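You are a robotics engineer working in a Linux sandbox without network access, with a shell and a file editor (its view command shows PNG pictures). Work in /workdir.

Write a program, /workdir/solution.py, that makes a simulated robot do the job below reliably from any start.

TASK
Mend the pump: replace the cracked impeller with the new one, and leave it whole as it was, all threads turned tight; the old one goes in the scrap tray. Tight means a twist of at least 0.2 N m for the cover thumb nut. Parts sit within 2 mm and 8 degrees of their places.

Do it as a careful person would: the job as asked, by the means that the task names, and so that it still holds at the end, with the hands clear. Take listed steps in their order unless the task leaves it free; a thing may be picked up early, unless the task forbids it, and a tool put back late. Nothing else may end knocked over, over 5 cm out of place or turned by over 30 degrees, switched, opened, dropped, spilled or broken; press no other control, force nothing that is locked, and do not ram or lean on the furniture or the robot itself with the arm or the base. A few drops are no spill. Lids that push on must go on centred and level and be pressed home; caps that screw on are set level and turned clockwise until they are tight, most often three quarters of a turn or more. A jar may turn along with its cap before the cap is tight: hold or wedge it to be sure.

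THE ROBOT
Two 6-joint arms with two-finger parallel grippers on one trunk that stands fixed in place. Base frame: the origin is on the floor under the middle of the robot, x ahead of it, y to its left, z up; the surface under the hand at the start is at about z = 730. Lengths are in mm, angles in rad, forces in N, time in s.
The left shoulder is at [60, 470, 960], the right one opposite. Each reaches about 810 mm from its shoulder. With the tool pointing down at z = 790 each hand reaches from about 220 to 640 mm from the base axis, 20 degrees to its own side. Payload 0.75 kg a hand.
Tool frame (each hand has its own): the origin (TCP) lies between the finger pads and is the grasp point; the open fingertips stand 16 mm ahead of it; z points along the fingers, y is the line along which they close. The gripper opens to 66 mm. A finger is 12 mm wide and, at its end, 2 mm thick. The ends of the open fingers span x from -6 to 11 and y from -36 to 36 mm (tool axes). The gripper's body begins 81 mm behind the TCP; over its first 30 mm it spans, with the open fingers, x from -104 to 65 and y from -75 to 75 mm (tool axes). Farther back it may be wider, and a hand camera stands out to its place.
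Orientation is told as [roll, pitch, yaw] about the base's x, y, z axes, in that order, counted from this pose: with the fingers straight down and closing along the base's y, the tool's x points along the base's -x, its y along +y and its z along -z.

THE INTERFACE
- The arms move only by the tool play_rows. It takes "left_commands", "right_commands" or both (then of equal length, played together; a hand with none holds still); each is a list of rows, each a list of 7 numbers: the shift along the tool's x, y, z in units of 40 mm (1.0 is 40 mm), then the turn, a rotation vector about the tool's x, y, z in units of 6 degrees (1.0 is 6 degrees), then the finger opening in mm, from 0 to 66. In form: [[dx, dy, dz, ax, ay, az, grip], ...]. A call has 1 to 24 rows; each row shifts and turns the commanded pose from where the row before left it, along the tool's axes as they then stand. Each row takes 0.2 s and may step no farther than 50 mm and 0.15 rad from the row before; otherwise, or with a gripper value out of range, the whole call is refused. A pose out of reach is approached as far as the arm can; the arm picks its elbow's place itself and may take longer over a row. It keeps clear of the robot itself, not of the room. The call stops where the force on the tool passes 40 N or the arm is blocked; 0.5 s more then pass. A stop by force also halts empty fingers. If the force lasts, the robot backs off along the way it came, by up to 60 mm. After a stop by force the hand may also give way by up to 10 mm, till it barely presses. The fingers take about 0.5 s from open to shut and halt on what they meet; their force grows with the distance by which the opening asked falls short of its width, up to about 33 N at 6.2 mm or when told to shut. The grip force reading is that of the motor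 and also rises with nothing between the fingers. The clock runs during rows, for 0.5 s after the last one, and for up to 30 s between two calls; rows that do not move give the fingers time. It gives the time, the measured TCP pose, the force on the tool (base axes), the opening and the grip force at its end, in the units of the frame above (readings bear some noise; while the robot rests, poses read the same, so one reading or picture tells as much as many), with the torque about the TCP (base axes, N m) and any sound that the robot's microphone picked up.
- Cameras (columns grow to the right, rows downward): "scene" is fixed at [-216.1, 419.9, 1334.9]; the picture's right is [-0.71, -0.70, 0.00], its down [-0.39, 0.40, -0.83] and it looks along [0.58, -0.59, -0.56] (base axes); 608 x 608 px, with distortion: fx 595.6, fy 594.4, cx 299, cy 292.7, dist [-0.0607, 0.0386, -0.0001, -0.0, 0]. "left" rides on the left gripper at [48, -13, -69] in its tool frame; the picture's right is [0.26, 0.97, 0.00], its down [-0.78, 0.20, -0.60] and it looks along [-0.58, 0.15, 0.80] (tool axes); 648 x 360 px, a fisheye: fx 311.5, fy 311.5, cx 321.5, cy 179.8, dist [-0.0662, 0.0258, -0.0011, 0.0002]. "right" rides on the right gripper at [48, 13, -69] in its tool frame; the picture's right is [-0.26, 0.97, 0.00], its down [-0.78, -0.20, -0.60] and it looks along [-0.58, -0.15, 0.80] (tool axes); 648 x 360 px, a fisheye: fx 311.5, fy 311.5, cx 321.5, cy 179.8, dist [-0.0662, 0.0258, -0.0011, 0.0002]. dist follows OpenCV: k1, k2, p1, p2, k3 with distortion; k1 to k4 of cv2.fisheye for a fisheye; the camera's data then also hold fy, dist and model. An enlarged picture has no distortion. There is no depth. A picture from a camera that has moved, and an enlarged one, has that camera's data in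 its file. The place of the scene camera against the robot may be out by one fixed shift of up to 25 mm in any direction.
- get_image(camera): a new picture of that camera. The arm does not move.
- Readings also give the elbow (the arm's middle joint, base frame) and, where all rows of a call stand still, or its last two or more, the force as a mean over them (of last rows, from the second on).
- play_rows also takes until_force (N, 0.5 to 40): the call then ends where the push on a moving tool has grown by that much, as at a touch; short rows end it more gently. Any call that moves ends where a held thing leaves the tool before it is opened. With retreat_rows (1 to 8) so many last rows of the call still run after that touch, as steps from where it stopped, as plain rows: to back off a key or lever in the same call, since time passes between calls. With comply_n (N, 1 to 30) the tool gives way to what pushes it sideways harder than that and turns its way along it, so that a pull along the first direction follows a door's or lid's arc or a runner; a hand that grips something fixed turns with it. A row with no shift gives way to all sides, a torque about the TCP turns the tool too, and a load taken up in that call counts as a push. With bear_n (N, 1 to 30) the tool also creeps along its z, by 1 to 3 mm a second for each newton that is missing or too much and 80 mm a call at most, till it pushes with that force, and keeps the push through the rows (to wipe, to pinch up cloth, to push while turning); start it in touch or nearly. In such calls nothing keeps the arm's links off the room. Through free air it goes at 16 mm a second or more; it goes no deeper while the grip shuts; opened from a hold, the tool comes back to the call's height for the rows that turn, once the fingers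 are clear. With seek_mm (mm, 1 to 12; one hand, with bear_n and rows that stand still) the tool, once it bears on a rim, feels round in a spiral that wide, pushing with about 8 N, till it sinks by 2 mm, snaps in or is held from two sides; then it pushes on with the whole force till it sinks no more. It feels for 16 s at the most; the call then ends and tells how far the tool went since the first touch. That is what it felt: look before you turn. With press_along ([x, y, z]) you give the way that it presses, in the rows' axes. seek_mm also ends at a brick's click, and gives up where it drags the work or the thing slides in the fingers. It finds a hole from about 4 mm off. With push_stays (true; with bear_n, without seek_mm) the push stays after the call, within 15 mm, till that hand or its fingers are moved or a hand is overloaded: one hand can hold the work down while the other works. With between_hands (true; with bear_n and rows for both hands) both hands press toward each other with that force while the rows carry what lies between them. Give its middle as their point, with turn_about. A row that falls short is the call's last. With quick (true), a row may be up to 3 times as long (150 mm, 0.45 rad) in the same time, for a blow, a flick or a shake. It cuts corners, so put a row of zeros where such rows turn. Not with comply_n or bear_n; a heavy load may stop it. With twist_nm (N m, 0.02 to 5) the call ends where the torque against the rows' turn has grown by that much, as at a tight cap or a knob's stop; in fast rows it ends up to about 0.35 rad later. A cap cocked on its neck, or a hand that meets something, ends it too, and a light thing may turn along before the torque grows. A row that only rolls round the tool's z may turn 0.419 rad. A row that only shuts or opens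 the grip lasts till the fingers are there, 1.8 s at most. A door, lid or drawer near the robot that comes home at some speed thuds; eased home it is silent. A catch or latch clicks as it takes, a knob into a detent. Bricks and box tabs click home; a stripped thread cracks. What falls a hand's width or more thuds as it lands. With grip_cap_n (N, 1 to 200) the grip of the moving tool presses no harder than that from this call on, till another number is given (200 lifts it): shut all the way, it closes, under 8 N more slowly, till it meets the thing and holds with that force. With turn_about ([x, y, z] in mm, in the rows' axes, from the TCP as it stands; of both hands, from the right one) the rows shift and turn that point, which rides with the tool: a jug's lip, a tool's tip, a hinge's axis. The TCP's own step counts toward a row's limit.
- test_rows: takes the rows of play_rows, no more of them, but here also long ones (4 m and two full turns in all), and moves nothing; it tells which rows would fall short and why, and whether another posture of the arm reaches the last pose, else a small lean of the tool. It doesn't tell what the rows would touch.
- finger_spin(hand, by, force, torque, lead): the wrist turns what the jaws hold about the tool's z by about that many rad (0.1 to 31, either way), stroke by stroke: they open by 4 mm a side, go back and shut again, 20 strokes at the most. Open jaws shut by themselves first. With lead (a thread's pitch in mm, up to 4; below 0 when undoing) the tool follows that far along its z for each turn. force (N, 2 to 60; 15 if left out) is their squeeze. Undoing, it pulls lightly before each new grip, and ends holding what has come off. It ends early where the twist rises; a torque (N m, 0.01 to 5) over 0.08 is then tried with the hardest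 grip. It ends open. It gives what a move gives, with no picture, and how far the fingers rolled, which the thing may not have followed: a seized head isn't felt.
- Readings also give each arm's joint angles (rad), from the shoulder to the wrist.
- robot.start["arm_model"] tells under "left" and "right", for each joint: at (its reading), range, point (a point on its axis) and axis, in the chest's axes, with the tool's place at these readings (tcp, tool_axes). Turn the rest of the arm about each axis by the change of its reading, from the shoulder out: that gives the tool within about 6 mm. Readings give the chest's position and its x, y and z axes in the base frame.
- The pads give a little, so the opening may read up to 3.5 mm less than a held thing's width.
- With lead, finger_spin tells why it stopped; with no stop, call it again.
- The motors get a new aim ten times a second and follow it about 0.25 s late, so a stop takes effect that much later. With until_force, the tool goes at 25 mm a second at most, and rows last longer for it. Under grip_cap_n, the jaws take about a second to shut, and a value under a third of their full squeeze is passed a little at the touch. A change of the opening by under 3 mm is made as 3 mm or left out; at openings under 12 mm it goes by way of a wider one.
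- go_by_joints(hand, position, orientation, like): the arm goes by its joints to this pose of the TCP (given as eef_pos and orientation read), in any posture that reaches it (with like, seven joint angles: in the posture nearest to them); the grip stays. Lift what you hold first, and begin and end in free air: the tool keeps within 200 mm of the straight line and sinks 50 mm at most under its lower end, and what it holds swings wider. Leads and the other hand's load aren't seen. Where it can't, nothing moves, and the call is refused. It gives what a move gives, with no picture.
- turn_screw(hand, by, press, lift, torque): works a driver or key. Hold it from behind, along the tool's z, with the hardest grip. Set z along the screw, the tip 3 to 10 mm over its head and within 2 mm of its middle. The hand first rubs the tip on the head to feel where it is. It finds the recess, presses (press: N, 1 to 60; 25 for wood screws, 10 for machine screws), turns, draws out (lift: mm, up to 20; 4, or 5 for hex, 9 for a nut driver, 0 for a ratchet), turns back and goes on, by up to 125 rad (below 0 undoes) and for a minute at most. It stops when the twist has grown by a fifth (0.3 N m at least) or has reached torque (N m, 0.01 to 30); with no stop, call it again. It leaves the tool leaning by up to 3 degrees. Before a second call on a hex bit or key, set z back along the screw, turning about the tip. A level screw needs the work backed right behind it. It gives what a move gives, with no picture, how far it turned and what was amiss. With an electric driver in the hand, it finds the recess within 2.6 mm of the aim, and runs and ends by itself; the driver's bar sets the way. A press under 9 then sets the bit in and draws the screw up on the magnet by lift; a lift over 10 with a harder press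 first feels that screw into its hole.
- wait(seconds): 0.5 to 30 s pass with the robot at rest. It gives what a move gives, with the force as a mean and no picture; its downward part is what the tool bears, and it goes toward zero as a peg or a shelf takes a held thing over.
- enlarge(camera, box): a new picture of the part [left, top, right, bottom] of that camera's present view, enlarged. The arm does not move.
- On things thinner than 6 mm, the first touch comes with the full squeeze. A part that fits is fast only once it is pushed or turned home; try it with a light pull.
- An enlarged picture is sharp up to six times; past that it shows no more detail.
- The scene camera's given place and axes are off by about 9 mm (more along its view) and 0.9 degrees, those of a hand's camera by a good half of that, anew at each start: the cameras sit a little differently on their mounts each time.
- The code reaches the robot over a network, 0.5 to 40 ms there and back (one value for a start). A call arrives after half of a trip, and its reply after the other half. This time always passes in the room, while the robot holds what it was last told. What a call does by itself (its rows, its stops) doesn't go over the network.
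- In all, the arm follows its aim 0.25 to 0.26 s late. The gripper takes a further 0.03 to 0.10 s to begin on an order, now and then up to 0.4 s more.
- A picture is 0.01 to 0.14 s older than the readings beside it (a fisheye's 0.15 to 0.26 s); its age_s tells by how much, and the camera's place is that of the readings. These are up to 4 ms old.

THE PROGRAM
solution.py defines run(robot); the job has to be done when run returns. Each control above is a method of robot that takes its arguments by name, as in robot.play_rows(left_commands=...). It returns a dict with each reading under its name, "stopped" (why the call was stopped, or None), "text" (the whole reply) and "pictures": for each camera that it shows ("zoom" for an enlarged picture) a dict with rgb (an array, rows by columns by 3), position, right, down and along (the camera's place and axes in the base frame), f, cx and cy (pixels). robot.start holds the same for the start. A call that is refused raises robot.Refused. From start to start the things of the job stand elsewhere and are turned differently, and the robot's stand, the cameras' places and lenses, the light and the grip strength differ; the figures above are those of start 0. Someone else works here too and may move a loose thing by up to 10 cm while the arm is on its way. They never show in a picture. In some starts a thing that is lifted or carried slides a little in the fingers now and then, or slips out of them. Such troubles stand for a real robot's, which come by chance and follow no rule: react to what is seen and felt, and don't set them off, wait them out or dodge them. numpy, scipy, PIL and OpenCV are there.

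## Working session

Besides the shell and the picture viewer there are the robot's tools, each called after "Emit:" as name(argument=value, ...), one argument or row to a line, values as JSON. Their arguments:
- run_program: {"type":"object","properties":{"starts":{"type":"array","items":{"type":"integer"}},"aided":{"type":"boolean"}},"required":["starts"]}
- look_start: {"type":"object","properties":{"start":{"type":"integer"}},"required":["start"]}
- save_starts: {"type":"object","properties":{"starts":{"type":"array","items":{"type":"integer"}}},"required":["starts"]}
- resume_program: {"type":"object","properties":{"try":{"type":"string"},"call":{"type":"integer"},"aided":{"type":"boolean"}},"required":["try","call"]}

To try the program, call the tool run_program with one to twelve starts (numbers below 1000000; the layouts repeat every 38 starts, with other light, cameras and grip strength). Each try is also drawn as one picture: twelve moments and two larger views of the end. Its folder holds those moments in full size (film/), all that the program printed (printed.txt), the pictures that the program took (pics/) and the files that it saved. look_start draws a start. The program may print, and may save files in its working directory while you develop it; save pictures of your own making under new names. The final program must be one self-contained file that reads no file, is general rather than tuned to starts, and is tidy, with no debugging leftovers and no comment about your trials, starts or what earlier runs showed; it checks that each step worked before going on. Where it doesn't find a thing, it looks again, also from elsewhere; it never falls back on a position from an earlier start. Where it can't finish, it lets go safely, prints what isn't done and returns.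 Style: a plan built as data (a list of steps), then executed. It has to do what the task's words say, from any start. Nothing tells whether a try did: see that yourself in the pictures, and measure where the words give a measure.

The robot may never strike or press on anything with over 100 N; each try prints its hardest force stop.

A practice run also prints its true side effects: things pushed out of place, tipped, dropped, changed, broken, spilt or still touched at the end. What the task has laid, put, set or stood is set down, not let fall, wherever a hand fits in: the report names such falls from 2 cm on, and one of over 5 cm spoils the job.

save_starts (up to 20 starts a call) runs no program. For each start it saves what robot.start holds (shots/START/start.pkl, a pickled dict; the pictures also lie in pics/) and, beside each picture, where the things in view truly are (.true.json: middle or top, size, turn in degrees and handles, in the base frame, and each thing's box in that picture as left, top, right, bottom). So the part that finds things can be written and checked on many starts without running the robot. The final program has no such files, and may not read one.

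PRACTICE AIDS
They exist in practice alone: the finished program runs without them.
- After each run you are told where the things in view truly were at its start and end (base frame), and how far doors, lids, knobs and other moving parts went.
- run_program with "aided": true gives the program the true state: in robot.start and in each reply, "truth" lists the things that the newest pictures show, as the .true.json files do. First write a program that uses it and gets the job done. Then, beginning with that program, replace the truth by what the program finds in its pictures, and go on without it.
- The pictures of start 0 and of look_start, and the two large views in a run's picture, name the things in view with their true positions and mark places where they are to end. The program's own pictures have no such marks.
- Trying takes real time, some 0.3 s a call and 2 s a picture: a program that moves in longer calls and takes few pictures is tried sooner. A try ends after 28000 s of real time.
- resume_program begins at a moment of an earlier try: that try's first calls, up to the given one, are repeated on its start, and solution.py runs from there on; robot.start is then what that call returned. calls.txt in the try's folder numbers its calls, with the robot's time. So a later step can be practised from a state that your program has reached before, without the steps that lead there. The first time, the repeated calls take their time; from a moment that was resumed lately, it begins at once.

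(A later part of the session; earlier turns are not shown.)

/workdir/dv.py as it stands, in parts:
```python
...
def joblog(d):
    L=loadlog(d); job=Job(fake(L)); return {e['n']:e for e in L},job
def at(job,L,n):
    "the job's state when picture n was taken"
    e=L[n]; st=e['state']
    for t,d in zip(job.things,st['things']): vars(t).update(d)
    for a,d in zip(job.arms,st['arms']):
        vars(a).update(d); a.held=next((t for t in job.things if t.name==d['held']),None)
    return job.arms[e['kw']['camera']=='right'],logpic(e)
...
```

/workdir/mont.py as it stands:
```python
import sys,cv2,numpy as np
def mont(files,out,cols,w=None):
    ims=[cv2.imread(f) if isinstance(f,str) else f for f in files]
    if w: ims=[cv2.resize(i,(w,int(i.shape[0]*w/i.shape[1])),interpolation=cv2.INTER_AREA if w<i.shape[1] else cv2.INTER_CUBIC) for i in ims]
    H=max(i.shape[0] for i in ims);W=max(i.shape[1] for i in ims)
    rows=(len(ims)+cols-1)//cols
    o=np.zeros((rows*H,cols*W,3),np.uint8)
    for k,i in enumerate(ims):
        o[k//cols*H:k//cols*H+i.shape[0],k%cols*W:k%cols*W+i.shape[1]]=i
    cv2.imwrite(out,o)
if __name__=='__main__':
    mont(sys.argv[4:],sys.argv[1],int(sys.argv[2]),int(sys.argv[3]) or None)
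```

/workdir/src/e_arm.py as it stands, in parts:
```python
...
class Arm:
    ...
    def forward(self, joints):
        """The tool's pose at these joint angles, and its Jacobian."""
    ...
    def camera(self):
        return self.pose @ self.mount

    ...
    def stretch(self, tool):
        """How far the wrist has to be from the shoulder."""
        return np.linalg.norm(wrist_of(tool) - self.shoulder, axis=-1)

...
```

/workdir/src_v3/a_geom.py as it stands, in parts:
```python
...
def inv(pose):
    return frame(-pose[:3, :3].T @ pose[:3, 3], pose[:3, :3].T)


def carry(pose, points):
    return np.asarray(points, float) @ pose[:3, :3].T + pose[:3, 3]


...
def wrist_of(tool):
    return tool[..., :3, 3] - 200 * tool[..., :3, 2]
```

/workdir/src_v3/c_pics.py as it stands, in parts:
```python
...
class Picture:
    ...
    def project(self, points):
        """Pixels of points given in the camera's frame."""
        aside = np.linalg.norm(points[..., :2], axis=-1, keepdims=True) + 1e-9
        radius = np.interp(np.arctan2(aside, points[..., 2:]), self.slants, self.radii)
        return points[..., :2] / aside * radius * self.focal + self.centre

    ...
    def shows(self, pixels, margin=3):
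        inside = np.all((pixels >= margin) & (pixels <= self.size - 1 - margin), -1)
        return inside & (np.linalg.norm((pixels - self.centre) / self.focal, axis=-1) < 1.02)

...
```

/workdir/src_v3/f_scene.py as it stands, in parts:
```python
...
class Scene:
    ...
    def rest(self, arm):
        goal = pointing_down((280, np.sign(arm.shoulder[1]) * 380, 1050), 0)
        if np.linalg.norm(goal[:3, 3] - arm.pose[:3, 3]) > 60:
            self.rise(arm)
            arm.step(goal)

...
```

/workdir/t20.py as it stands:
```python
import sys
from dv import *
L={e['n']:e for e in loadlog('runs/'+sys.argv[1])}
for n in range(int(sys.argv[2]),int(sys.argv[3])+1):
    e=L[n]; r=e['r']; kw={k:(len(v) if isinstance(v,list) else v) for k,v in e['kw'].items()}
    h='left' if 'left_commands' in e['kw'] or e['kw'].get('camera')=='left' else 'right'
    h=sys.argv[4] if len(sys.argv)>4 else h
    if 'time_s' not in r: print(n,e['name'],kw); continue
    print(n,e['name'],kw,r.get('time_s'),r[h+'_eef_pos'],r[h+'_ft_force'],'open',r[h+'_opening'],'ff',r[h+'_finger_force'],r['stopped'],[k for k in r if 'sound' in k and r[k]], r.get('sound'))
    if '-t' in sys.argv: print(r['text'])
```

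```bash
cd /workdir; sed -n '/^\[8[0-9] /,/^\[262 /p' runs/027_start58/dev.txt | grep -v settled | sed -E 's/ ff=[0-9.]+//' | cut -c1-200 | tail -62; python t20.py 027_start58 224 256 left | cut -c1-150
```

```text
[450 826s] r pump OK 0.91/238 arm [ 0.4 -0.  -0.1  0.2  0.1  0. ]  
[450 826s] r spot right thumb nut [360. 130.] no 0.36/44 arm [ 0.  0.  0. -0. -0.  0.] (367.7,115.0,730.0 y-59.9 t0.0) T(363,126,737 y-140 t0)
[450 826s] r spot right thumb nut [358.  72.] no 0.60/11 arm [-0.  0.  0. -0. -0.  0.] (350.2,61.7,730.0 y-60.1 t0.0) T(363,126,737 y-140 t0)
[450 826s] r spot right thumb nut [332.  58.] no 0.95/5 arm [ 0. -0. -0. -0. -0.  0.] (344.4,60.5,730.0 y-59.8 t0.0) T(363,126,737 y-140 t0)
[450 826s] r spot right thumb nut [150. 376.] no 0.51/22 arm [-0.  0. -0.  0.  0.  0.] (147.8,375.5,730.0 y-60.0 t0.0) T(363,126,737 y-140 t0)
[450 826s] TROUBLE lay the right thumb nut aside the right thumb nut can't be found
[456 838s] l pump OK 0.86/346 arm [-0.   0.1 -0.2 -0.1 -0.  -0.1]  
[456 838s] l spot right thumb nut [360. 132.] OK 0.95/69 arm [ 0.  0. -0.  0.  0. -0.] (360.0,131.7,730.0 y-59.5 t0.0) T(363,126,737 y-140 t0)
[456 838s] l spot right thumb nut [596. 122.] no 1.00/2 arm [ 0. -0.  0. -0. -0. -0.] (586.7,118.5,730.0 y-60.1 t0.0) T(363,126,737 y-140 t0)
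[456 838s] l spot right thumb nut [344. 138.] no 0.19/81 arm [-0. -0. -0.  0.  0. -0.] (347.4,141.6,730.0 y-60.4 t0.0) T(363,126,737 y-140 t0)
[456 838s] l spot right thumb nut [626. 214.] no 0.36/17 arm [-0.  0.  0.  0. -0.  0.] (627.3,230.7,730.0 y-60.1 t0.0) T(363,126,737 y-140 t0)
[459 842s] l pump OK 0.91/199 arm [ 0.1  0.4 -0.1 -0.1  0.1 -0. ]  
[459 842s] l spot right thumb nut [360. 132.] OK 1.00/71 arm [ 0.  0. -0. -0.  0.  0.] (359.8,131.9,730.0 y-60.1 t0.0) T(363,126,737 y-140 t0)
[459 842s] l spot right thumb nut [632. -50.] no 0.34/34 arm [ 0.  0.  0.  0. -0. -0.] (631.3,-50.1,730.0 y-60.1 t0.0) T(363,126,737 y-140 t0)
[459 842s] l spot right thumb nut [150. 240.] no 0.26/49 arm [-0.  0.  0.  0. -0.  0.] (148.3,239.6,730.0 y-60.1 t0.0) T(363,126,737 y-140 t0)
[459 842s] l spot right thumb nut [150. 264.] no 0.21/73 arm [-0.  0. -0. -0.  0.  0.] (148.2,253.1,730.0 y-60.1 t0.0) T(363,126,737 y-140 t0)
[462 850s] l pump OK 0.87/319 arm [-0.3  0.2  0.2 -0.   0.   0. ]  
[462 850s] l spot right thumb nut [360. 132.] OK 0.86/72 arm [ 0. -0. -0.  0. -0. -0.] (360.1,132.2,730.0 y-60.1 t0.0) T(363,126,737 y-140 t0)
[462 850s] l spot right thumb nut [606.  52.] no 0.95/8 arm [ 0. -0.  0. -0. -0. -0.] (593.5,59.2,730.0 y-60.1 t0.0) T(363,126,737 y-140 t0)
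[462 850s] l spot right thumb nut [592.   8.] no 0.54/28 arm [ 0. -0. -0. -0. -0.  0.] (592.0,10.1,730.0 y-60.2 t0.0) T(363,126,737 y-140 t0)
[462 850s] l spot right thumb nut [634. 120.] no 0.24/63 arm [ 0. -0.  0. -0.  0.  0.] (626.9,126.5,730.0 y-60.1 t0.0) T(363,126,737 y-140 t0)
[465 855s] l pump OK 0.89/283 arm [ 0.2  0.1 -0.2 -0.1 -0.  -0.1]  
[465 855s] l spot right thumb nut [360. 132.] no 0.88/50 arm [ 0. -0. -0. -0. -0.  0.] (360.2,131.3,730.0 y-60.0 t0.0) T(363,126,737 y-140 t0)
[465 855s] l spot right thumb nut [272. -76.] no 0.53/20 arm [ 0.  0.  0. -0. -0.  0.] (288.0,-87.4,730.0 y-60.0 t0.0) T(363,126,737 y-140 t0)
[465 855s] l spot right thumb nut [272. -94.] no 0.46/15 arm [ 0.  0. -0. -0.  0.  0.] (286.8,-98.1,730.0 y-60.1 t0.0) T(363,126,737 y-140 t0)
[465 855s] l spot right thumb nut [454. 158.] no 0.38/56 arm [-0.  0.  0. -0. -0.  0.] (436.4,168.1,730.0 y-60.1 t0.0) T(363,126,737 y-140 t0)
[468 859s] l pump OK 0.93/285 arm [ 0.   0.  -0.1 -0.1 -0.   0. ]  
[468 859s] l spot right thumb nut [392.  54.] no 0.43/17 arm [-0. -0.  0.  0.  0. -0.] (382.9,59.2,730.0 y-60.1 t0.0) T(363,126,737 y-140 t0)
[468 859s] l spot right thumb nut [438. 302.] no 0.83/22 arm [ 0. -0. -0. -0.  0. -0.] (440.4,294.3,730.0 y-59.9 t0.0) T(363,126,737 y-140 t0)
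[468 859s] l spot right thumb nut [444.  40.] no 0.32/67 arm [-0. -0. -0.  0.  0. -0.] (443.8,47.0,730.0 y-60.0 t0.0) T(363,126,737 y-140 t0)
[468 859s] l spot right thumb nut [626. 132.] no 0.25/56 arm [ 0.  0. -0. -0. -0.  0.] (607.6,150.1,730.0 y-60.1 t0.0) T(363,126,737 y-140 t0)
[472 866s] r pump OK 0.90/205 arm [ 0.2  0.2  0.2 -0.1  0.2 -0.1]  
[472 866s] r spot right thumb nut [170.   8.] no 0.12/62 arm [ 0. -0.  0.  0. -0. -0.] (171.0,22.9,730.0 y-60.1 t0.0) T(363,126,737 y-140 t0)
[472 866s] r spot right thumb nut [170.  30.] no 0.26/61 arm [ 0.  0. -0. -0.  0.  0.] (170.8,29.5,730.0 y-60.1 t0.0) T(363,126,737 y-140 t0)
[472 866s] r spot right thumb nut [592. 100.] no 1.00/2 arm [ 0.  0.  0.  0. -0.  0.] (583.8,104.7,730.0 y-60.1 t0.0) T(363,126,737 y-140 t0)
[472 866s] r spot right thumb nut [388.  52.] no 0.52/12 arm [-0. -0.  0.  0. -0. -0.] (379.9,58.5,730.0 y-60.1 t0.0) T(363,126,737 y-140 t0)
[475 870s] r pump OK 0.92/157 arm [ 0.  -0.2  0.1  0.2  0.1  0.1]  
[475 870s] r spot right thumb nut [360. 132.] no 0.84/45 arm [ 0. -0. -0. -0.  0.  0.] (360.2,131.3,730.0 y-60.0 t0.0) T(363,126,737 y-140 t0)
[475 870s] r spot right thumb nut [372.  60.] no 0.55/19 arm [ 0.  0. -0. -0.  0.  0.] (374.9,40.5,730.0 y-60.1 t0.0) T(363,126,737 y-140 t0)
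[475 870s] r spot right thumb nut [436. 304.] no 0.80/13 arm [-0. -0. -0. -0. -0. -0.] (443.4,297.4,730.0 y-60.0 t0.0) T(363,126,737 y-140 t0)
[475 870s] r spot right thumb nut [444.  46.] no 0.27/62 arm [-0.  0.  0. -0.  0.  0.] (443.6,27.9,730.0 y-60.1 t0.0) T(363,126,737 y-140 t0)
[479 878s] l pump OK 0.88/364 arm [-0.2 -0.1 -0.1  0.1 -0.1 -0. ]  
[479 878s] l spot right thumb nut [360. 132.] OK 0.97/75 arm [ 0. -0. -0.  0. -0. -0.] (359.7,132.2,730.0 y-60.4 t0.0) T(363,126,737 y-140 t0)
[479 878s] l spot right thumb nut [598. 122.] no 1.00/5 arm [-0. -0.  0. -0.  0.  0.] (587.0,122.7,730.0 y-60.1 t0.0) T(363,126,737 y-140 t0)
[479 878s] l spot right thumb nut [150. 248.] no 0.18/81 arm [ 0. -0.  0. -0.  0.  0.] (149.0,240.3,730.0 y-60.2 t0.0) T(363,126,737 y-140 t0)
[479 878s] l spot right thumb nut [150. 230.] no 0.20/82 arm [ 0. -0.  0. -0.  0.  0.] (149.2,228.3,730.0 y-60.1 t0.0) T(363,126,737 y-140 t0)
[482 882s] l pump OK 0.83/495 arm [-0.2 -0.4 -0.2 -0.3  0.1  0. ]  
[482 882s] l spot right thumb nut [628. 120.] no 0.25/76 arm [-0.  0.  0.  0. -0.  0.] (627.3,121.4,730.0 y-60.1 t0.0) T(363,126,737 y-140 t0)
[482 882s] l spot right thumb nut [428.  52.] no 0.61/19 arm [ 0.  0. -0.  0. -0. -0.] (432.8,61.8,730.0 y-60.0 t0.0) T(363,126,737 y-140 t0)
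[482 882s] l spot right thumb nut [446. 150.] no 0.29/92 arm [ 0.  0.  0.  0. -0. -0.] (446.5,155.8,730.0 y-59.8 t0.0) T(363,126,737 y-140 t0)
[482 882s] l spot right thumb nut [ 650. -180.] no 0.68/16 arm [ 0.  0.  0. -0. -0.  0.] (657.2,-176.1,730.0 y-60.0 t0.0) T(363,126,737 y-140 t0)
[486 892s] r pump OK 0.91/142 arm [-0.   0.1 -0.2  0.1 -0.  -0. ]  
[486 892s] r spot right thumb nut [150.  16.] no 0.20/62 arm [-0. -0. -0. -0. -0.  0.] (148.0,8.5,730.0 y-60.0 t0.0) T(363,126,737 y-140 t0)
[486 892s] r spot right thumb nut [150.  -2.] no 0.17/64 arm [-0. -0.  0.  0.  0. -0.] (147.8,-1.7,730.0 y-60.0 t0.0) T(363,126,737 y-140 t0)
[486 892s] r spot right thumb nut [150.  38.] no 0.22/60 arm [-0. -0. -0. -0. -0.  0.] (148.0,22.7,730.0 y-60.0 t0.0) T(363,126,737 y-140 t0)
[486 892s] r spot right thumb nut [150.  92.] no 0.19/53 arm [-0. -0.  0. -0. -0.  0.] (148.6,90.9,730.0 y-60.0 t0.0) T(363,126,737 y-140 t0)
[489 896s] r pump OK 0.92/242 arm [ 0.3 -0.1 -0.1  0.2  0.   0.1]  
[489 896s] r spot right thumb nut [360. 130.] no 0.59/51 arm [ 0. -0.  0. -0. -0.  0.] (360.8,129.3,730.0 y-60.0 t0.0) T(363,126,737 y-140 t0)
[489 896s] r spot right thumb nut [584. 186.] no 1.00/6 arm [ 0.  0.  0.  0. -0.  0.] (576.0,183.7,730.0 y-59.8 t0.0) T(363,126,737 y-140 t0)
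[489 896s] r spot right thumb nut [446.  44.] no 0.34/64 arm [-0.  0. -0. -0. -0.  0.] (447.3,42.2,730.0 y-59.9 t0.0) T(363,126,737 y-140 t0)
[489 896s] r spot right thumb nut [622. -92.] no 0.48/81 arm [-0. -0.  0.  0.  0. -0.] (622.9,-100.8,730.0 y-60.1 t0.0) T(363,126,737 y-140 t0)
[489 896s] TROUBLE lay the right thumb nut aside the right thumb nut can't be found
224 play_rows {'left_commands': 2, 'grip_cap_n': 200.0} 424.5 [501.7, 46.8, 838.7] [7.1, -6.8, -0.8] open 24.6 ff 33.1 None [] None
225 play_rows {'left_commands': 15} 428.1 [497.9, 43.4, 840.3] [-10.8, 13.2, -0.5] open 24.6 ff 32.5 None [] None
226 play_rows {'left_commands': 2} 429.0 [496.9, 42.9, 840.3] [-1.5, 0.6, -1.4] open 35.6 ff 0.0 None [] None
227 play_rows {'left_commands': 15} 432.6 [500.7, 48.2, 844.8] [-14.4, 10.7, -0.7] open 35.6 ff 0.1 None [] None
228 play_rows {'left_commands': 3} 433.7 [500.3, 48.5, 834.1] [-9.6, 9.7, 1.2] open 35.6 ff 0.1 None [] None
229 play_rows {'left_commands': 3} 434.9 [502.3, 46.6, 838.1] [-14.6, 11.3, -1.0] open 35.6 ff 0.0 None [] None
230 play_rows {'left_commands': 2, 'grip_cap_n': 200.0} 436.0 [502.1, 46.7, 838.6] [14.8, -10.3, 3.2] open 24.6 ff 33.6 None [] None
231 play_rows {'left_commands': 15} 439.0 [481.4, 48.7, 832.0] [5.6, -8.2, 0.1] open 0.0 ff 25.9 stopped in row 13 (left hand): the force on the tool 
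232 wait {'seconds': 1.5} 441.1 [481.8, 48.8, 831.0] [6.2, -7.8, -0.9] open 0.0 ff 25.8 None [] None
233 play_rows {'left_commands': 2, 'grip_cap_n': 200} 442.2 [481.6, 50.2, 831.8] [10.3, -11.4, -0.7] open 12.0 ff 0.1 None [] None
234 play_rows {'left_commands': 4} 443.5 [481.0, 50.5, 868.8] [-1.4, 1.1, -4.1] open 12.0 ff 0.1 None [] None
235 wait {'seconds': 1.5} 445.6 [481.7, 50.5, 870.3] [-0.6, 0.2, -3.5] open 12.0 ff 0.1 None [] None
236 play_rows {'left_commands': 12} 448.5 [499.7, 53.7, 907.1] [-4.7, 3.8, -0.4] open 42.1 ff 0.1 None [] None
237 wait {'seconds': 0.5} 449.6 [499.6, 53.6, 906.9] [2.1, -3.0, 2.6] open 42.1 ff 0.2 None [] None
238 get_image {'camera': 'left'}
239 play_rows {'left_commands': 5} 451.4 [503.4, 47.9, 864.6] [-2.3, 2.0, 1.3] open 42.1 ff 0.1 None [] None
240 wait {'seconds': 0.5} 452.5 [503.5, 47.7, 864.4] [-1.6, 0.9, 2.1] open 42.1 ff 0.1 None [] None
241 get_image {'camera': 'left'}
242 play_rows {'left_commands': 6} 454.5 [504.6, 47.0, 841.6] [2.7, -2.4, 3.0] open 42.1 ff 0.0 None [] None
243 play_rows {'left_commands': 3} 455.6 [502.5, 47.8, 835.7] [4.8, -3.9, 3.1] open 42.1 ff 0.1 None [] None
244 play_rows {'left_commands': 3} 456.8 [500.7, 47.1, 835.5] [-10.5, 8.7, -0.4] open 42.1 ff 0.0 None [] None
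245 play_rows {'left_commands': 3} 457.9 [500.0, 46.4, 835.6] [-8.4, 7.5, -0.6] open 42.1 ff 0.0 None [] None
246 play_rows {'left_commands': 3} 459.1 [502.3, 46.1, 840.5] [-12.2, 8.9, -1.6] open 42.1 ff 0.0 None [] None
247 play_rows {'left_commands': 3} 460.2 [502.6, 46.6, 840.4] [-1.7, 1.8, 1.9] open 42.1 ff 0.1 None [] None
248 play_rows {'left_commands': 3} 461.4 [502.7, 46.4, 840.1] [2.3, -2.0, 2.5] open 42.1 ff 0.0 None [] None
249 play_rows {'left_commands': 2, 'grip_cap_n': 200.0} 462.5 [502.0, 46.2, 839.9] [4.8, -3.9, 0.5] open 24.8 ff 33.4 None [] None
250 play_rows {'left_commands': 15} 466.1 [490.8, 42.3, 838.9] [-21.3, 18.0, 2.0] open 22.1 ff 33.0 None [] None
251 play_rows {'left_commands': 7} 468.2 [493.3, 44.2, 850.5] [-2.6, 3.0, -5.2] open 21.4 ff 33.2 None [] None
252 play_rows {'left_commands': 7} 470.1 [493.7, 44.5, 866.6] [-1.5, 2.0, -5.3] open 21.4 ff 33.1 None [] None
253 wait {'seconds': 0.5} 471.1 [494.1, 44.2, 867.4] [-1.1, 0.7, -4.5] open 21.4 ff 33.1 None [] None
254 get_image {'camera': 'left'}
255 play_rows {'left_commands': 11} 475.1 [371.4, 195.7, 868.7] [-0.4, 0.3, 0.3] open 0.0 ff 24.2 stopped in row 11 (left hand): the held thing left t
256 wait {'seconds': 1.5} 477.2 [371.4, 195.6, 868.7] [1.1, 0.8, -0.5] open 0.0 ff 24.8 None [] None
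```

```bash
cd /workdir; for x in "55 221" "55 370" "55 386" "50 229" "63 211"; do set -- $x; echo "== $1"; grep -B9 -A14 "^\[$2 .*TROUBLE" runs/027_start$1/dev.txt | grep -E "resight|spot.* OK|TROUBLE|choose|down" | cut -c1-200; done
```

```text
== 55
[217 376s] down left thumb nut -0.81 F=[-5.3, -7.8, 7.0] M=[-0.28, 0.17, -0.06] open=24.4 ff=32.4 lag=[  2.  14.  -8.  22.  -4. -11.]
[221 380s] r resight left thumb nut no 0.56/161 arm [-0.  0. -0. -0.  0.  0.] (334.1,-65.2,730.0 y-60.2 t0.0) T(343,-69,737 y175 t0)
[221 380s] TROUBLE lay the left thumb nut aside the left thumb nut is not where it was
[227 390s] r spot left thumb nut [336. -64.] OK 0.96/94 arm [ 0. -0. -0. -0.  0. -0.] (335.1,-64.8,730.0 y-60.2 t0.0) T(343,-69,737 y175 t0)
[227 390s] choose left thumb nut 3.49 ('right', array([332.95, -95.28, 730.  ]))
[231 395s] r resight left thumb nut OK 0.97/155 arm [ 0. -0. -0. -0.  0. -0.] (334.4,-64.5,730.0 y-60.2 t0.0) T(343,-69,737 y175 t0)
[234 398s] r resight left thumb nut OK 0.76/163 arm [-0.  0.  0.  0. -0.  0.] (334.0,-64.7,730.0 y-60.2 t0.0) T(343,-69,737 y175 t0)
== 55
[361 593s] r resight cracked impeller OK 0.77/308 arm [-0.  -0.   0.1 -0.  -0.  -0. ] (349.4,-20.6,730.1 y-89.9 t0.1) T(358,-26,752 y-90 t0)
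[361 593s] choose cracked impeller 8.91 ('left', array([442.48, 110.29, 734.  ]))
[367 605s] l resight cracked impeller OK 0.66/264 arm [ 0.  -0.   0.1 -0.  -0.   0. ] (349.1,-20.5,730.2 y-90.1 t0.1) T(358,-26,752 y-90 t0)
[370 608s] l resight cracked impeller no 0.58/310 arm [ 0.  -0.   0.2 -0.1 -0.1  0. ] (348.7,-20.7,730.3 y-89.8 t0.2) T(358,-26,752 y-90 t0)
[370 608s] TROUBLE put the cracked impeller in the scrap tray the cracked impeller is not where it was
[378 625s] r spot cracked impeller [352. -18.] OK 0.78/209 arm [-0.  -0.  -0.1 -0.   0.   0. ] (349.9,-21.0,730.0 y-89.9 t0.0) T(358,-26,752 y-90 t0)
[378 625s] choose cracked impeller 8.92 ('left', array([442.48, 110.29, 734.  ]))
[383 636s] l resight cracked impeller OK 0.69/246 arm [ 0.  -0.   0.1 -0.  -0.   0. ] (349.3,-20.8,730.1 y-90.3 t0.0) T(358,-26,752 y-90 t0)
[386 639s] l resight cracked impeller no 0.56/315 arm [ 0.  -0.   0.2 -0.1 -0.1  0. ] (348.8,-20.7,730.2 y-89.8 t0.1) T(358,-26,752 y-90 t0)
[386 639s] TROUBLE put the cracked impeller in the scrap tray the cracked impeller is not where it was
== 55
[378 625s] choose cracked impeller 8.92 ('left', array([442.48, 110.29, 734.  ]))
[383 636s] l resight cracked impeller OK 0.69/246 arm [ 0.  -0.   0.1 -0.  -0.   0. ] (349.3,-20.8,730.1 y-90.3 t0.0) T(358,-26,752 y-90 t0)
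[386 639s] l resight cracked impeller no 0.56/315 arm [ 0.  -0.   0.2 -0.1 -0.1  0. ] (348.8,-20.7,730.2 y-89.8 t0.1) T(358,-26,752 y-90 t0)
[386 639s] TROUBLE put the cracked impeller in the scrap tray the cracked impeller is not where it was
[394 656s] r spot cracked impeller [352. -18.] OK 0.77/212 arm [-0. -0. -0. -0.  0.  0.] (349.7,-21.0,730.0 y-89.9 t0.0) T(358,-26,752 y-90 t0)
[394 656s] r spot cracked impeller [ 462. -216.] OK 0.61/170 arm [-0.  0. -0.  0.  0.  0.] (472.8,-225.8,730.0 y-87.3 t0.0) T(358,-26,752 y-90 t0)
[394 656s] choose cracked impeller 8.92 ('left', array([442.48, 110.29, 734.  ]))
[399 667s] l resight cracked impeller OK 0.67/241 arm [ 0.  -0.   0.1 -0.  -0.   0. ] (349.4,-20.8,730.1 y-90.3 t0.0) T(358,-26,752 y-90 t0)
[402 670s] l resight cracked impeller OK 0.63/309 arm [ 0.  -0.   0.2 -0.1 -0.1  0. ] (349.0,-20.8,730.2 y-90.2 t0.1) T(358,-26,752 y-90 t0)
== 50
[225 380s] choose cover 2.61 ('left', array([354.82, 145.43, 810.  ]))
[229 388s] l resight cover no 0.16/341 arm [ 0.1 -0.5  0.2  0.1  0.  -0. ] (244.1,34.7,730.1 y-179.2 t0.0) T(243,41,741 y-179 t0)
[229 388s] TROUBLE fit the cover the cover is not where it was
[236 401s] l spot cover [246.  40.] OK 0.96/211 arm [-0. -0.  0. -0.  0. -0.] (246.9,40.2,730.0 y-179.5 t0.0) T(243,41,741 y-179 t0)
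[236 401s] choose cover 2.58 ('left', array([354.82, 145.43, 810.  ]))
[240 410s] l resight cover OK 0.71/256 arm [ 0.  -0.   0.2 -0.   0.   0. ] (247.1,39.9,730.0 y-179.3 t0.0) T(243,41,741 y-179 t0)
[243 413s] l resight cover OK 0.77/259 arm [ 0.   0.1  0.3  0.  -0.  -0. ] (247.0,40.3,730.1 y-179.5 t0.0) T(243,41,741 y-179 t0)
== 63
[206 358s] l resight cracked impeller OK 0.83/242 arm [-0.  -0.   0.4  0.  -0.1  0. ] (339.1,199.7,733.8 y15.0 t0.0) T(342,197,756 y15 t0)
[206 358s] choose new impeller 2.6 ('left', array([347.17,  46.02, 782.  ]))
[211 366s] l resight new impeller no 0.57/272 arm [-0.  0.  0.  0. -0. -0.] (430.3,89.1,730.0 y-5.2 t0.0) T(432,88,752 y-125 t0)
[211 366s] TROUBLE fit the new impeller the new impeller is not where it was
[218 380s] l spot new impeller [430.  90.] OK 0.81/222 arm [-0.  0. -0. -0.  0.  0.] (429.4,89.1,730.0 y-5.5 t0.0) T(432,88,752 y-125 t0)
[218 380s] choose new impeller 2.5 ('left', array([347.17,  46.02, 782.  ]))
[222 389s] l resight new impeller OK 0.58/273 arm [-0.  0.  0.  0. -0.  0.] (430.5,89.2,730.0 y-5.3 t0.1) T(432,88,752 y-125 t0)
[225 392s] l resight new impeller OK 0.62/291 arm [-0.   0.   0.1  0.  -0.   0. ] (430.6,89.2,730.1 y-5.1 t0.1) T(432,88,752 y-125 t0)
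```

```bash
cd /workdir; grep -E "cover" runs/027_start50/dev.txt | sed -n 1,14p | cut -c1-180; python mont.py v/a.png 2 900 runs/027_start50/fit0229.jpg runs/027_start55/fit0370.jpg runs/027_start63/fit0211.jpg runs/027_start55/fit0221.jpg
```

```text
[132 254s] choose cover 4.78 ('left', array([244.82,  40.43, 730.  ]))
[145 270s] grip cover F=[1.7, -4.2, 1.5] M=[0.14, 0.21, -0.01] open=29.6 ff=32.7 lag=[  1. -11.   4.   9.  -6.  -3.]
[149 274s] l hold cover 0.93/280 waist [ 2.   0.1 12.4] change [-0.   0.3 -0.1] (353.8,147.0,841.2 y0.4 t1.1) T(349,146,852 y0 t1) open 29.6
[149 274s] choose cover 4.01 ('left', array([244.82,  40.43, 730.  ]))
[155 285s] l hold cover 0.85/325 waist [ 2.  -0.  12.3] change [ 0.1 -0.1  0. ] (244.8,42.2,754.0 y179.7 t0.3) T(241,43,764 y-180 t0) open 29.6
[157 288s] down cover 0.67 F=[-3.7, 8.1, 6.3] M=[0.53, 0.16, 0.02] open=29.6 ff=33.0 lag=[  5.   3.  -0.  19. -17. -14.]
[161 292s] l resight cover OK 0.80/331 arm [ 0.1 -0.   0.9  0.   0.  -0. ] (247.4,39.8,730.1 y-179.4 t0.0) T(243,41,741 y-179 t0)
[161 292s] DONE lay the cover aside cpu 24.96
[225 380s] choose cover 2.61 ('left', array([354.82, 145.43, 810.  ]))
[229 388s] l resight cover no 0.16/341 arm [ 0.1 -0.5  0.2  0.1  0.  -0. ] (244.1,34.7,730.1 y-179.2 t0.0) T(243,41,741 y-179 t0)
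[229 388s] TROUBLE fit the cover the cover is not where it was
[236 401s] l spot cover [246.  40.] OK 0.96/211 arm [-0. -0.  0. -0.  0. -0.] (246.9,40.2,730.0 y-179.5 t0.0) T(243,41,741 y-179 t0)
[236 401s] l spot cover [ 438. -280.] no 0.37/75 arm [-0.  0.  0.  0.  0.  0.] (446.6,-294.5,730.0 y151.3 t0.0) T(243,41,741 y-179 t0)
[236 401s] l spot cover [256.  -8.] no 0.07/203 arm [ 0.  0. -0.  0. -0. -0.] (259.5,10.1,730.0 y174.2 t0.0) T(243,41,741 y-179 t0)
```

View /workdir/v/a.png

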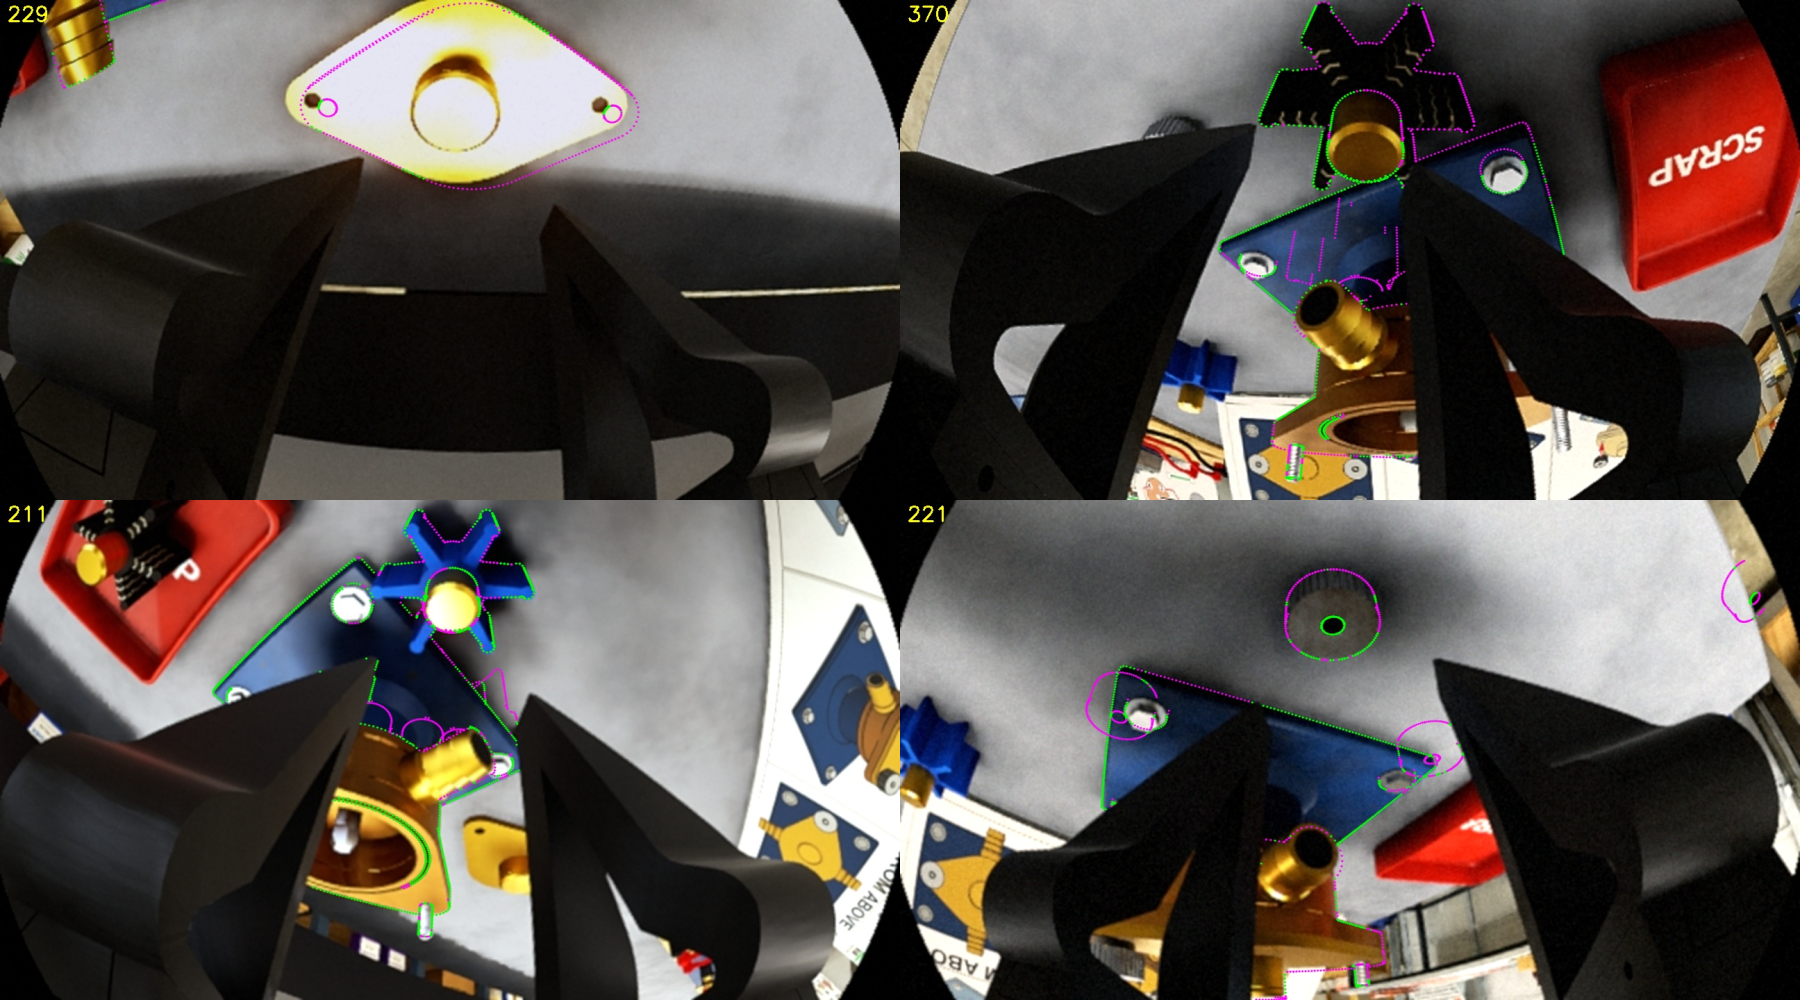

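```bash
cd /workdir; cat > t30.py <<'EOF'
import sys
from dv import *
run,a,b=sys.argv[1],int(sys.argv[2]),int(sys.argv[3]); P=np.array([float(x) for x in sys.argv[4:7]])
L,job=joblog('runs/'+run); ims=[]
for n in range(a,b+1):
    if n in L and L[n]['name']=='get_image':
        arm,p=at(job,L,n); q=p.project(carry(inv(arm.camera),P)); 
        if not p.shows(q): continue
        c=cv2.getRectSubPix(p.raw[...,::-1].copy(),(90,90),tuple(map(float,q))); c=cv2.resize(c,None,fx=3.3,fy=3.3,interpolation=cv2.INTER_CUBIC)
        cv2.putText(c,f'{n} d{np.linalg.norm(arm.camera[:3,3]-P):.0f}',(4,18),0,.6,(0,255,255),2); ims.append(c)
mont(ims[:18],sys.argv[7],6)
EOF
python t30.py 027_start58 256 294 514 183 743 v/a.png; python t30.py 025_start1 133 175 386 -183 737 v/b.png; python mont.py v/c.png 1 0 v/a.png v/b.png
```

```text
(no output)
```

View /workdir/v/c.png

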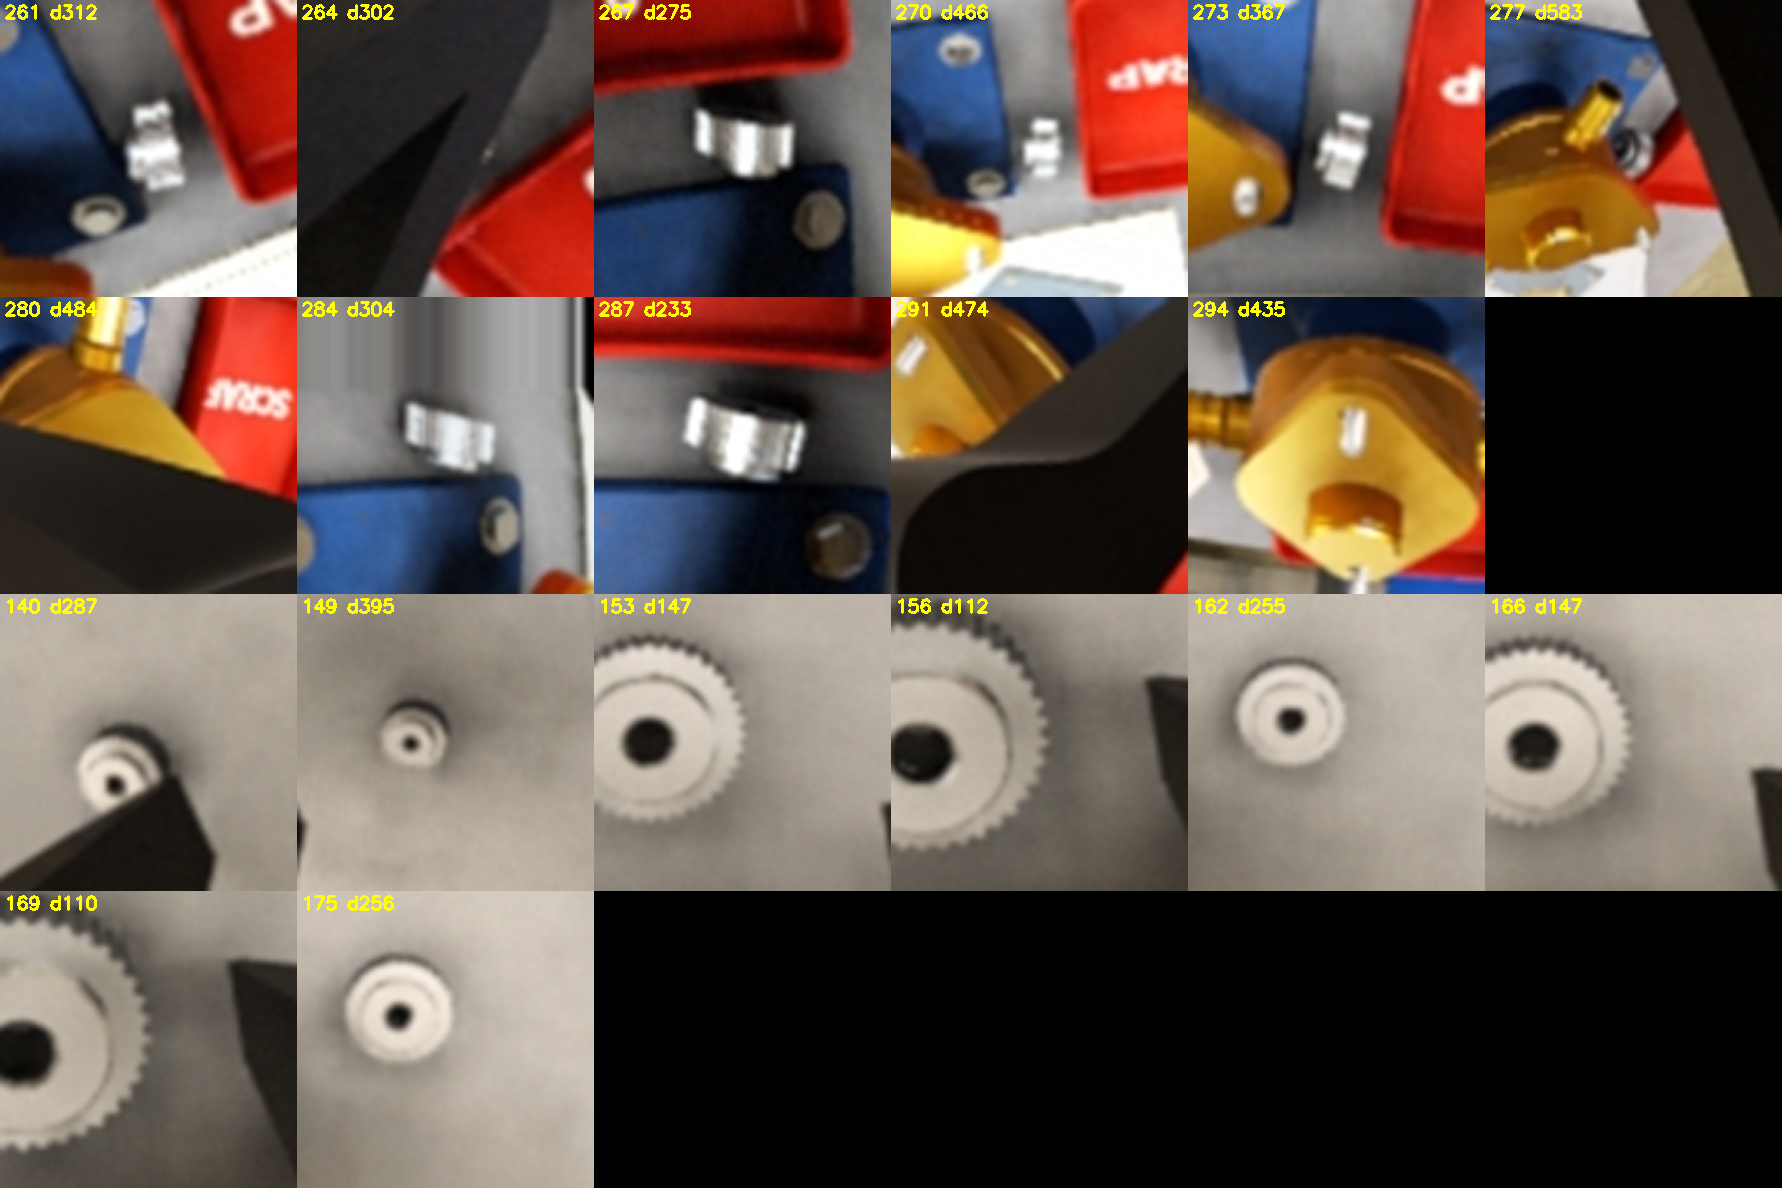

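```bash
cd /workdir; cat > /tmp/k.py <<'EOF'
from dv import *
L,job=joblog('runs/027_start58')
for a in job.arms:
    print(a.pivots,a.axes,a.rest,a.tool[:3,3],wrist_of(a.tool))
    print(np.linalg.norm(a.pivots[2]-a.pivots[1]),np.linalg.norm(wrist_of(a.tool)-a.pivots[2]))
    for e in (0.035,0.1,0.2,0.3,0.4,0.5,0.8,1.2,1.6,2):
        j=a.rest.copy(); j[2]=e; j[1]=0.5; j[3]=0; j[4]=0; P=a.forward(j)[0]; aw=wrist_of(P)-a.shoulder
        print(e,a.stretch(P).round(1),'forearm below the line',(np.arcsin(aw[2]/np.linalg.norm(aw))-np.arcsin(P[2,2])).round(3))
    break
EOF
python /tmp/k.py 2>&1 || PYTHONPATH=. python /tmp/k.py; python mont.py v/a.png 2 900 runs/027_start63/fit0265.jpg runs/027_start67/fit0292.jpg runs/027_start52/fit0227.jpg runs/027_start55/fit0474.jpg
```

```text
[[  60.   470.   912. ]
 [  60.   470.   960. ]
 [ 129.1  411.5 1252.1]
 [ 281.7  282.6 1241.8]
 [ 357.9  218.1 1236.7]
 [ 356.9  219.  1132. ]] [[ 0.    0.   -1.  ]
 [ 0.65  0.76  0.  ]
 [ 0.65  0.76  0.  ]
 [-0.76  0.64  0.05]
 [ 0.65  0.76  0.  ]
 [ 0.01 -0.01  1.  ]] [ 0.7   0.1   1.52 -0.    1.53  0.7 ] [ 356.1  219.8 1037. ] [ 357.78  218.14 1236.99]
305.80953222553404 299.85167880951116
0.035 603.6 forearm below the line -0.082
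0.1 604.8 forearm below the line -0.049
0.2 605.5 forearm below the line 0.001
0.3 604.7 forearm below the line 0.052
0.4 602.4 forearm below the line 0.102
0.5 598.5 forearm below the line 0.153
0.8 578.1 forearm below the line 0.304
1.2 530.8 forearm below the line 0.507
1.6 462.3 forearm below the line 0.71
2 375.4 forearm below the line 0.914
```

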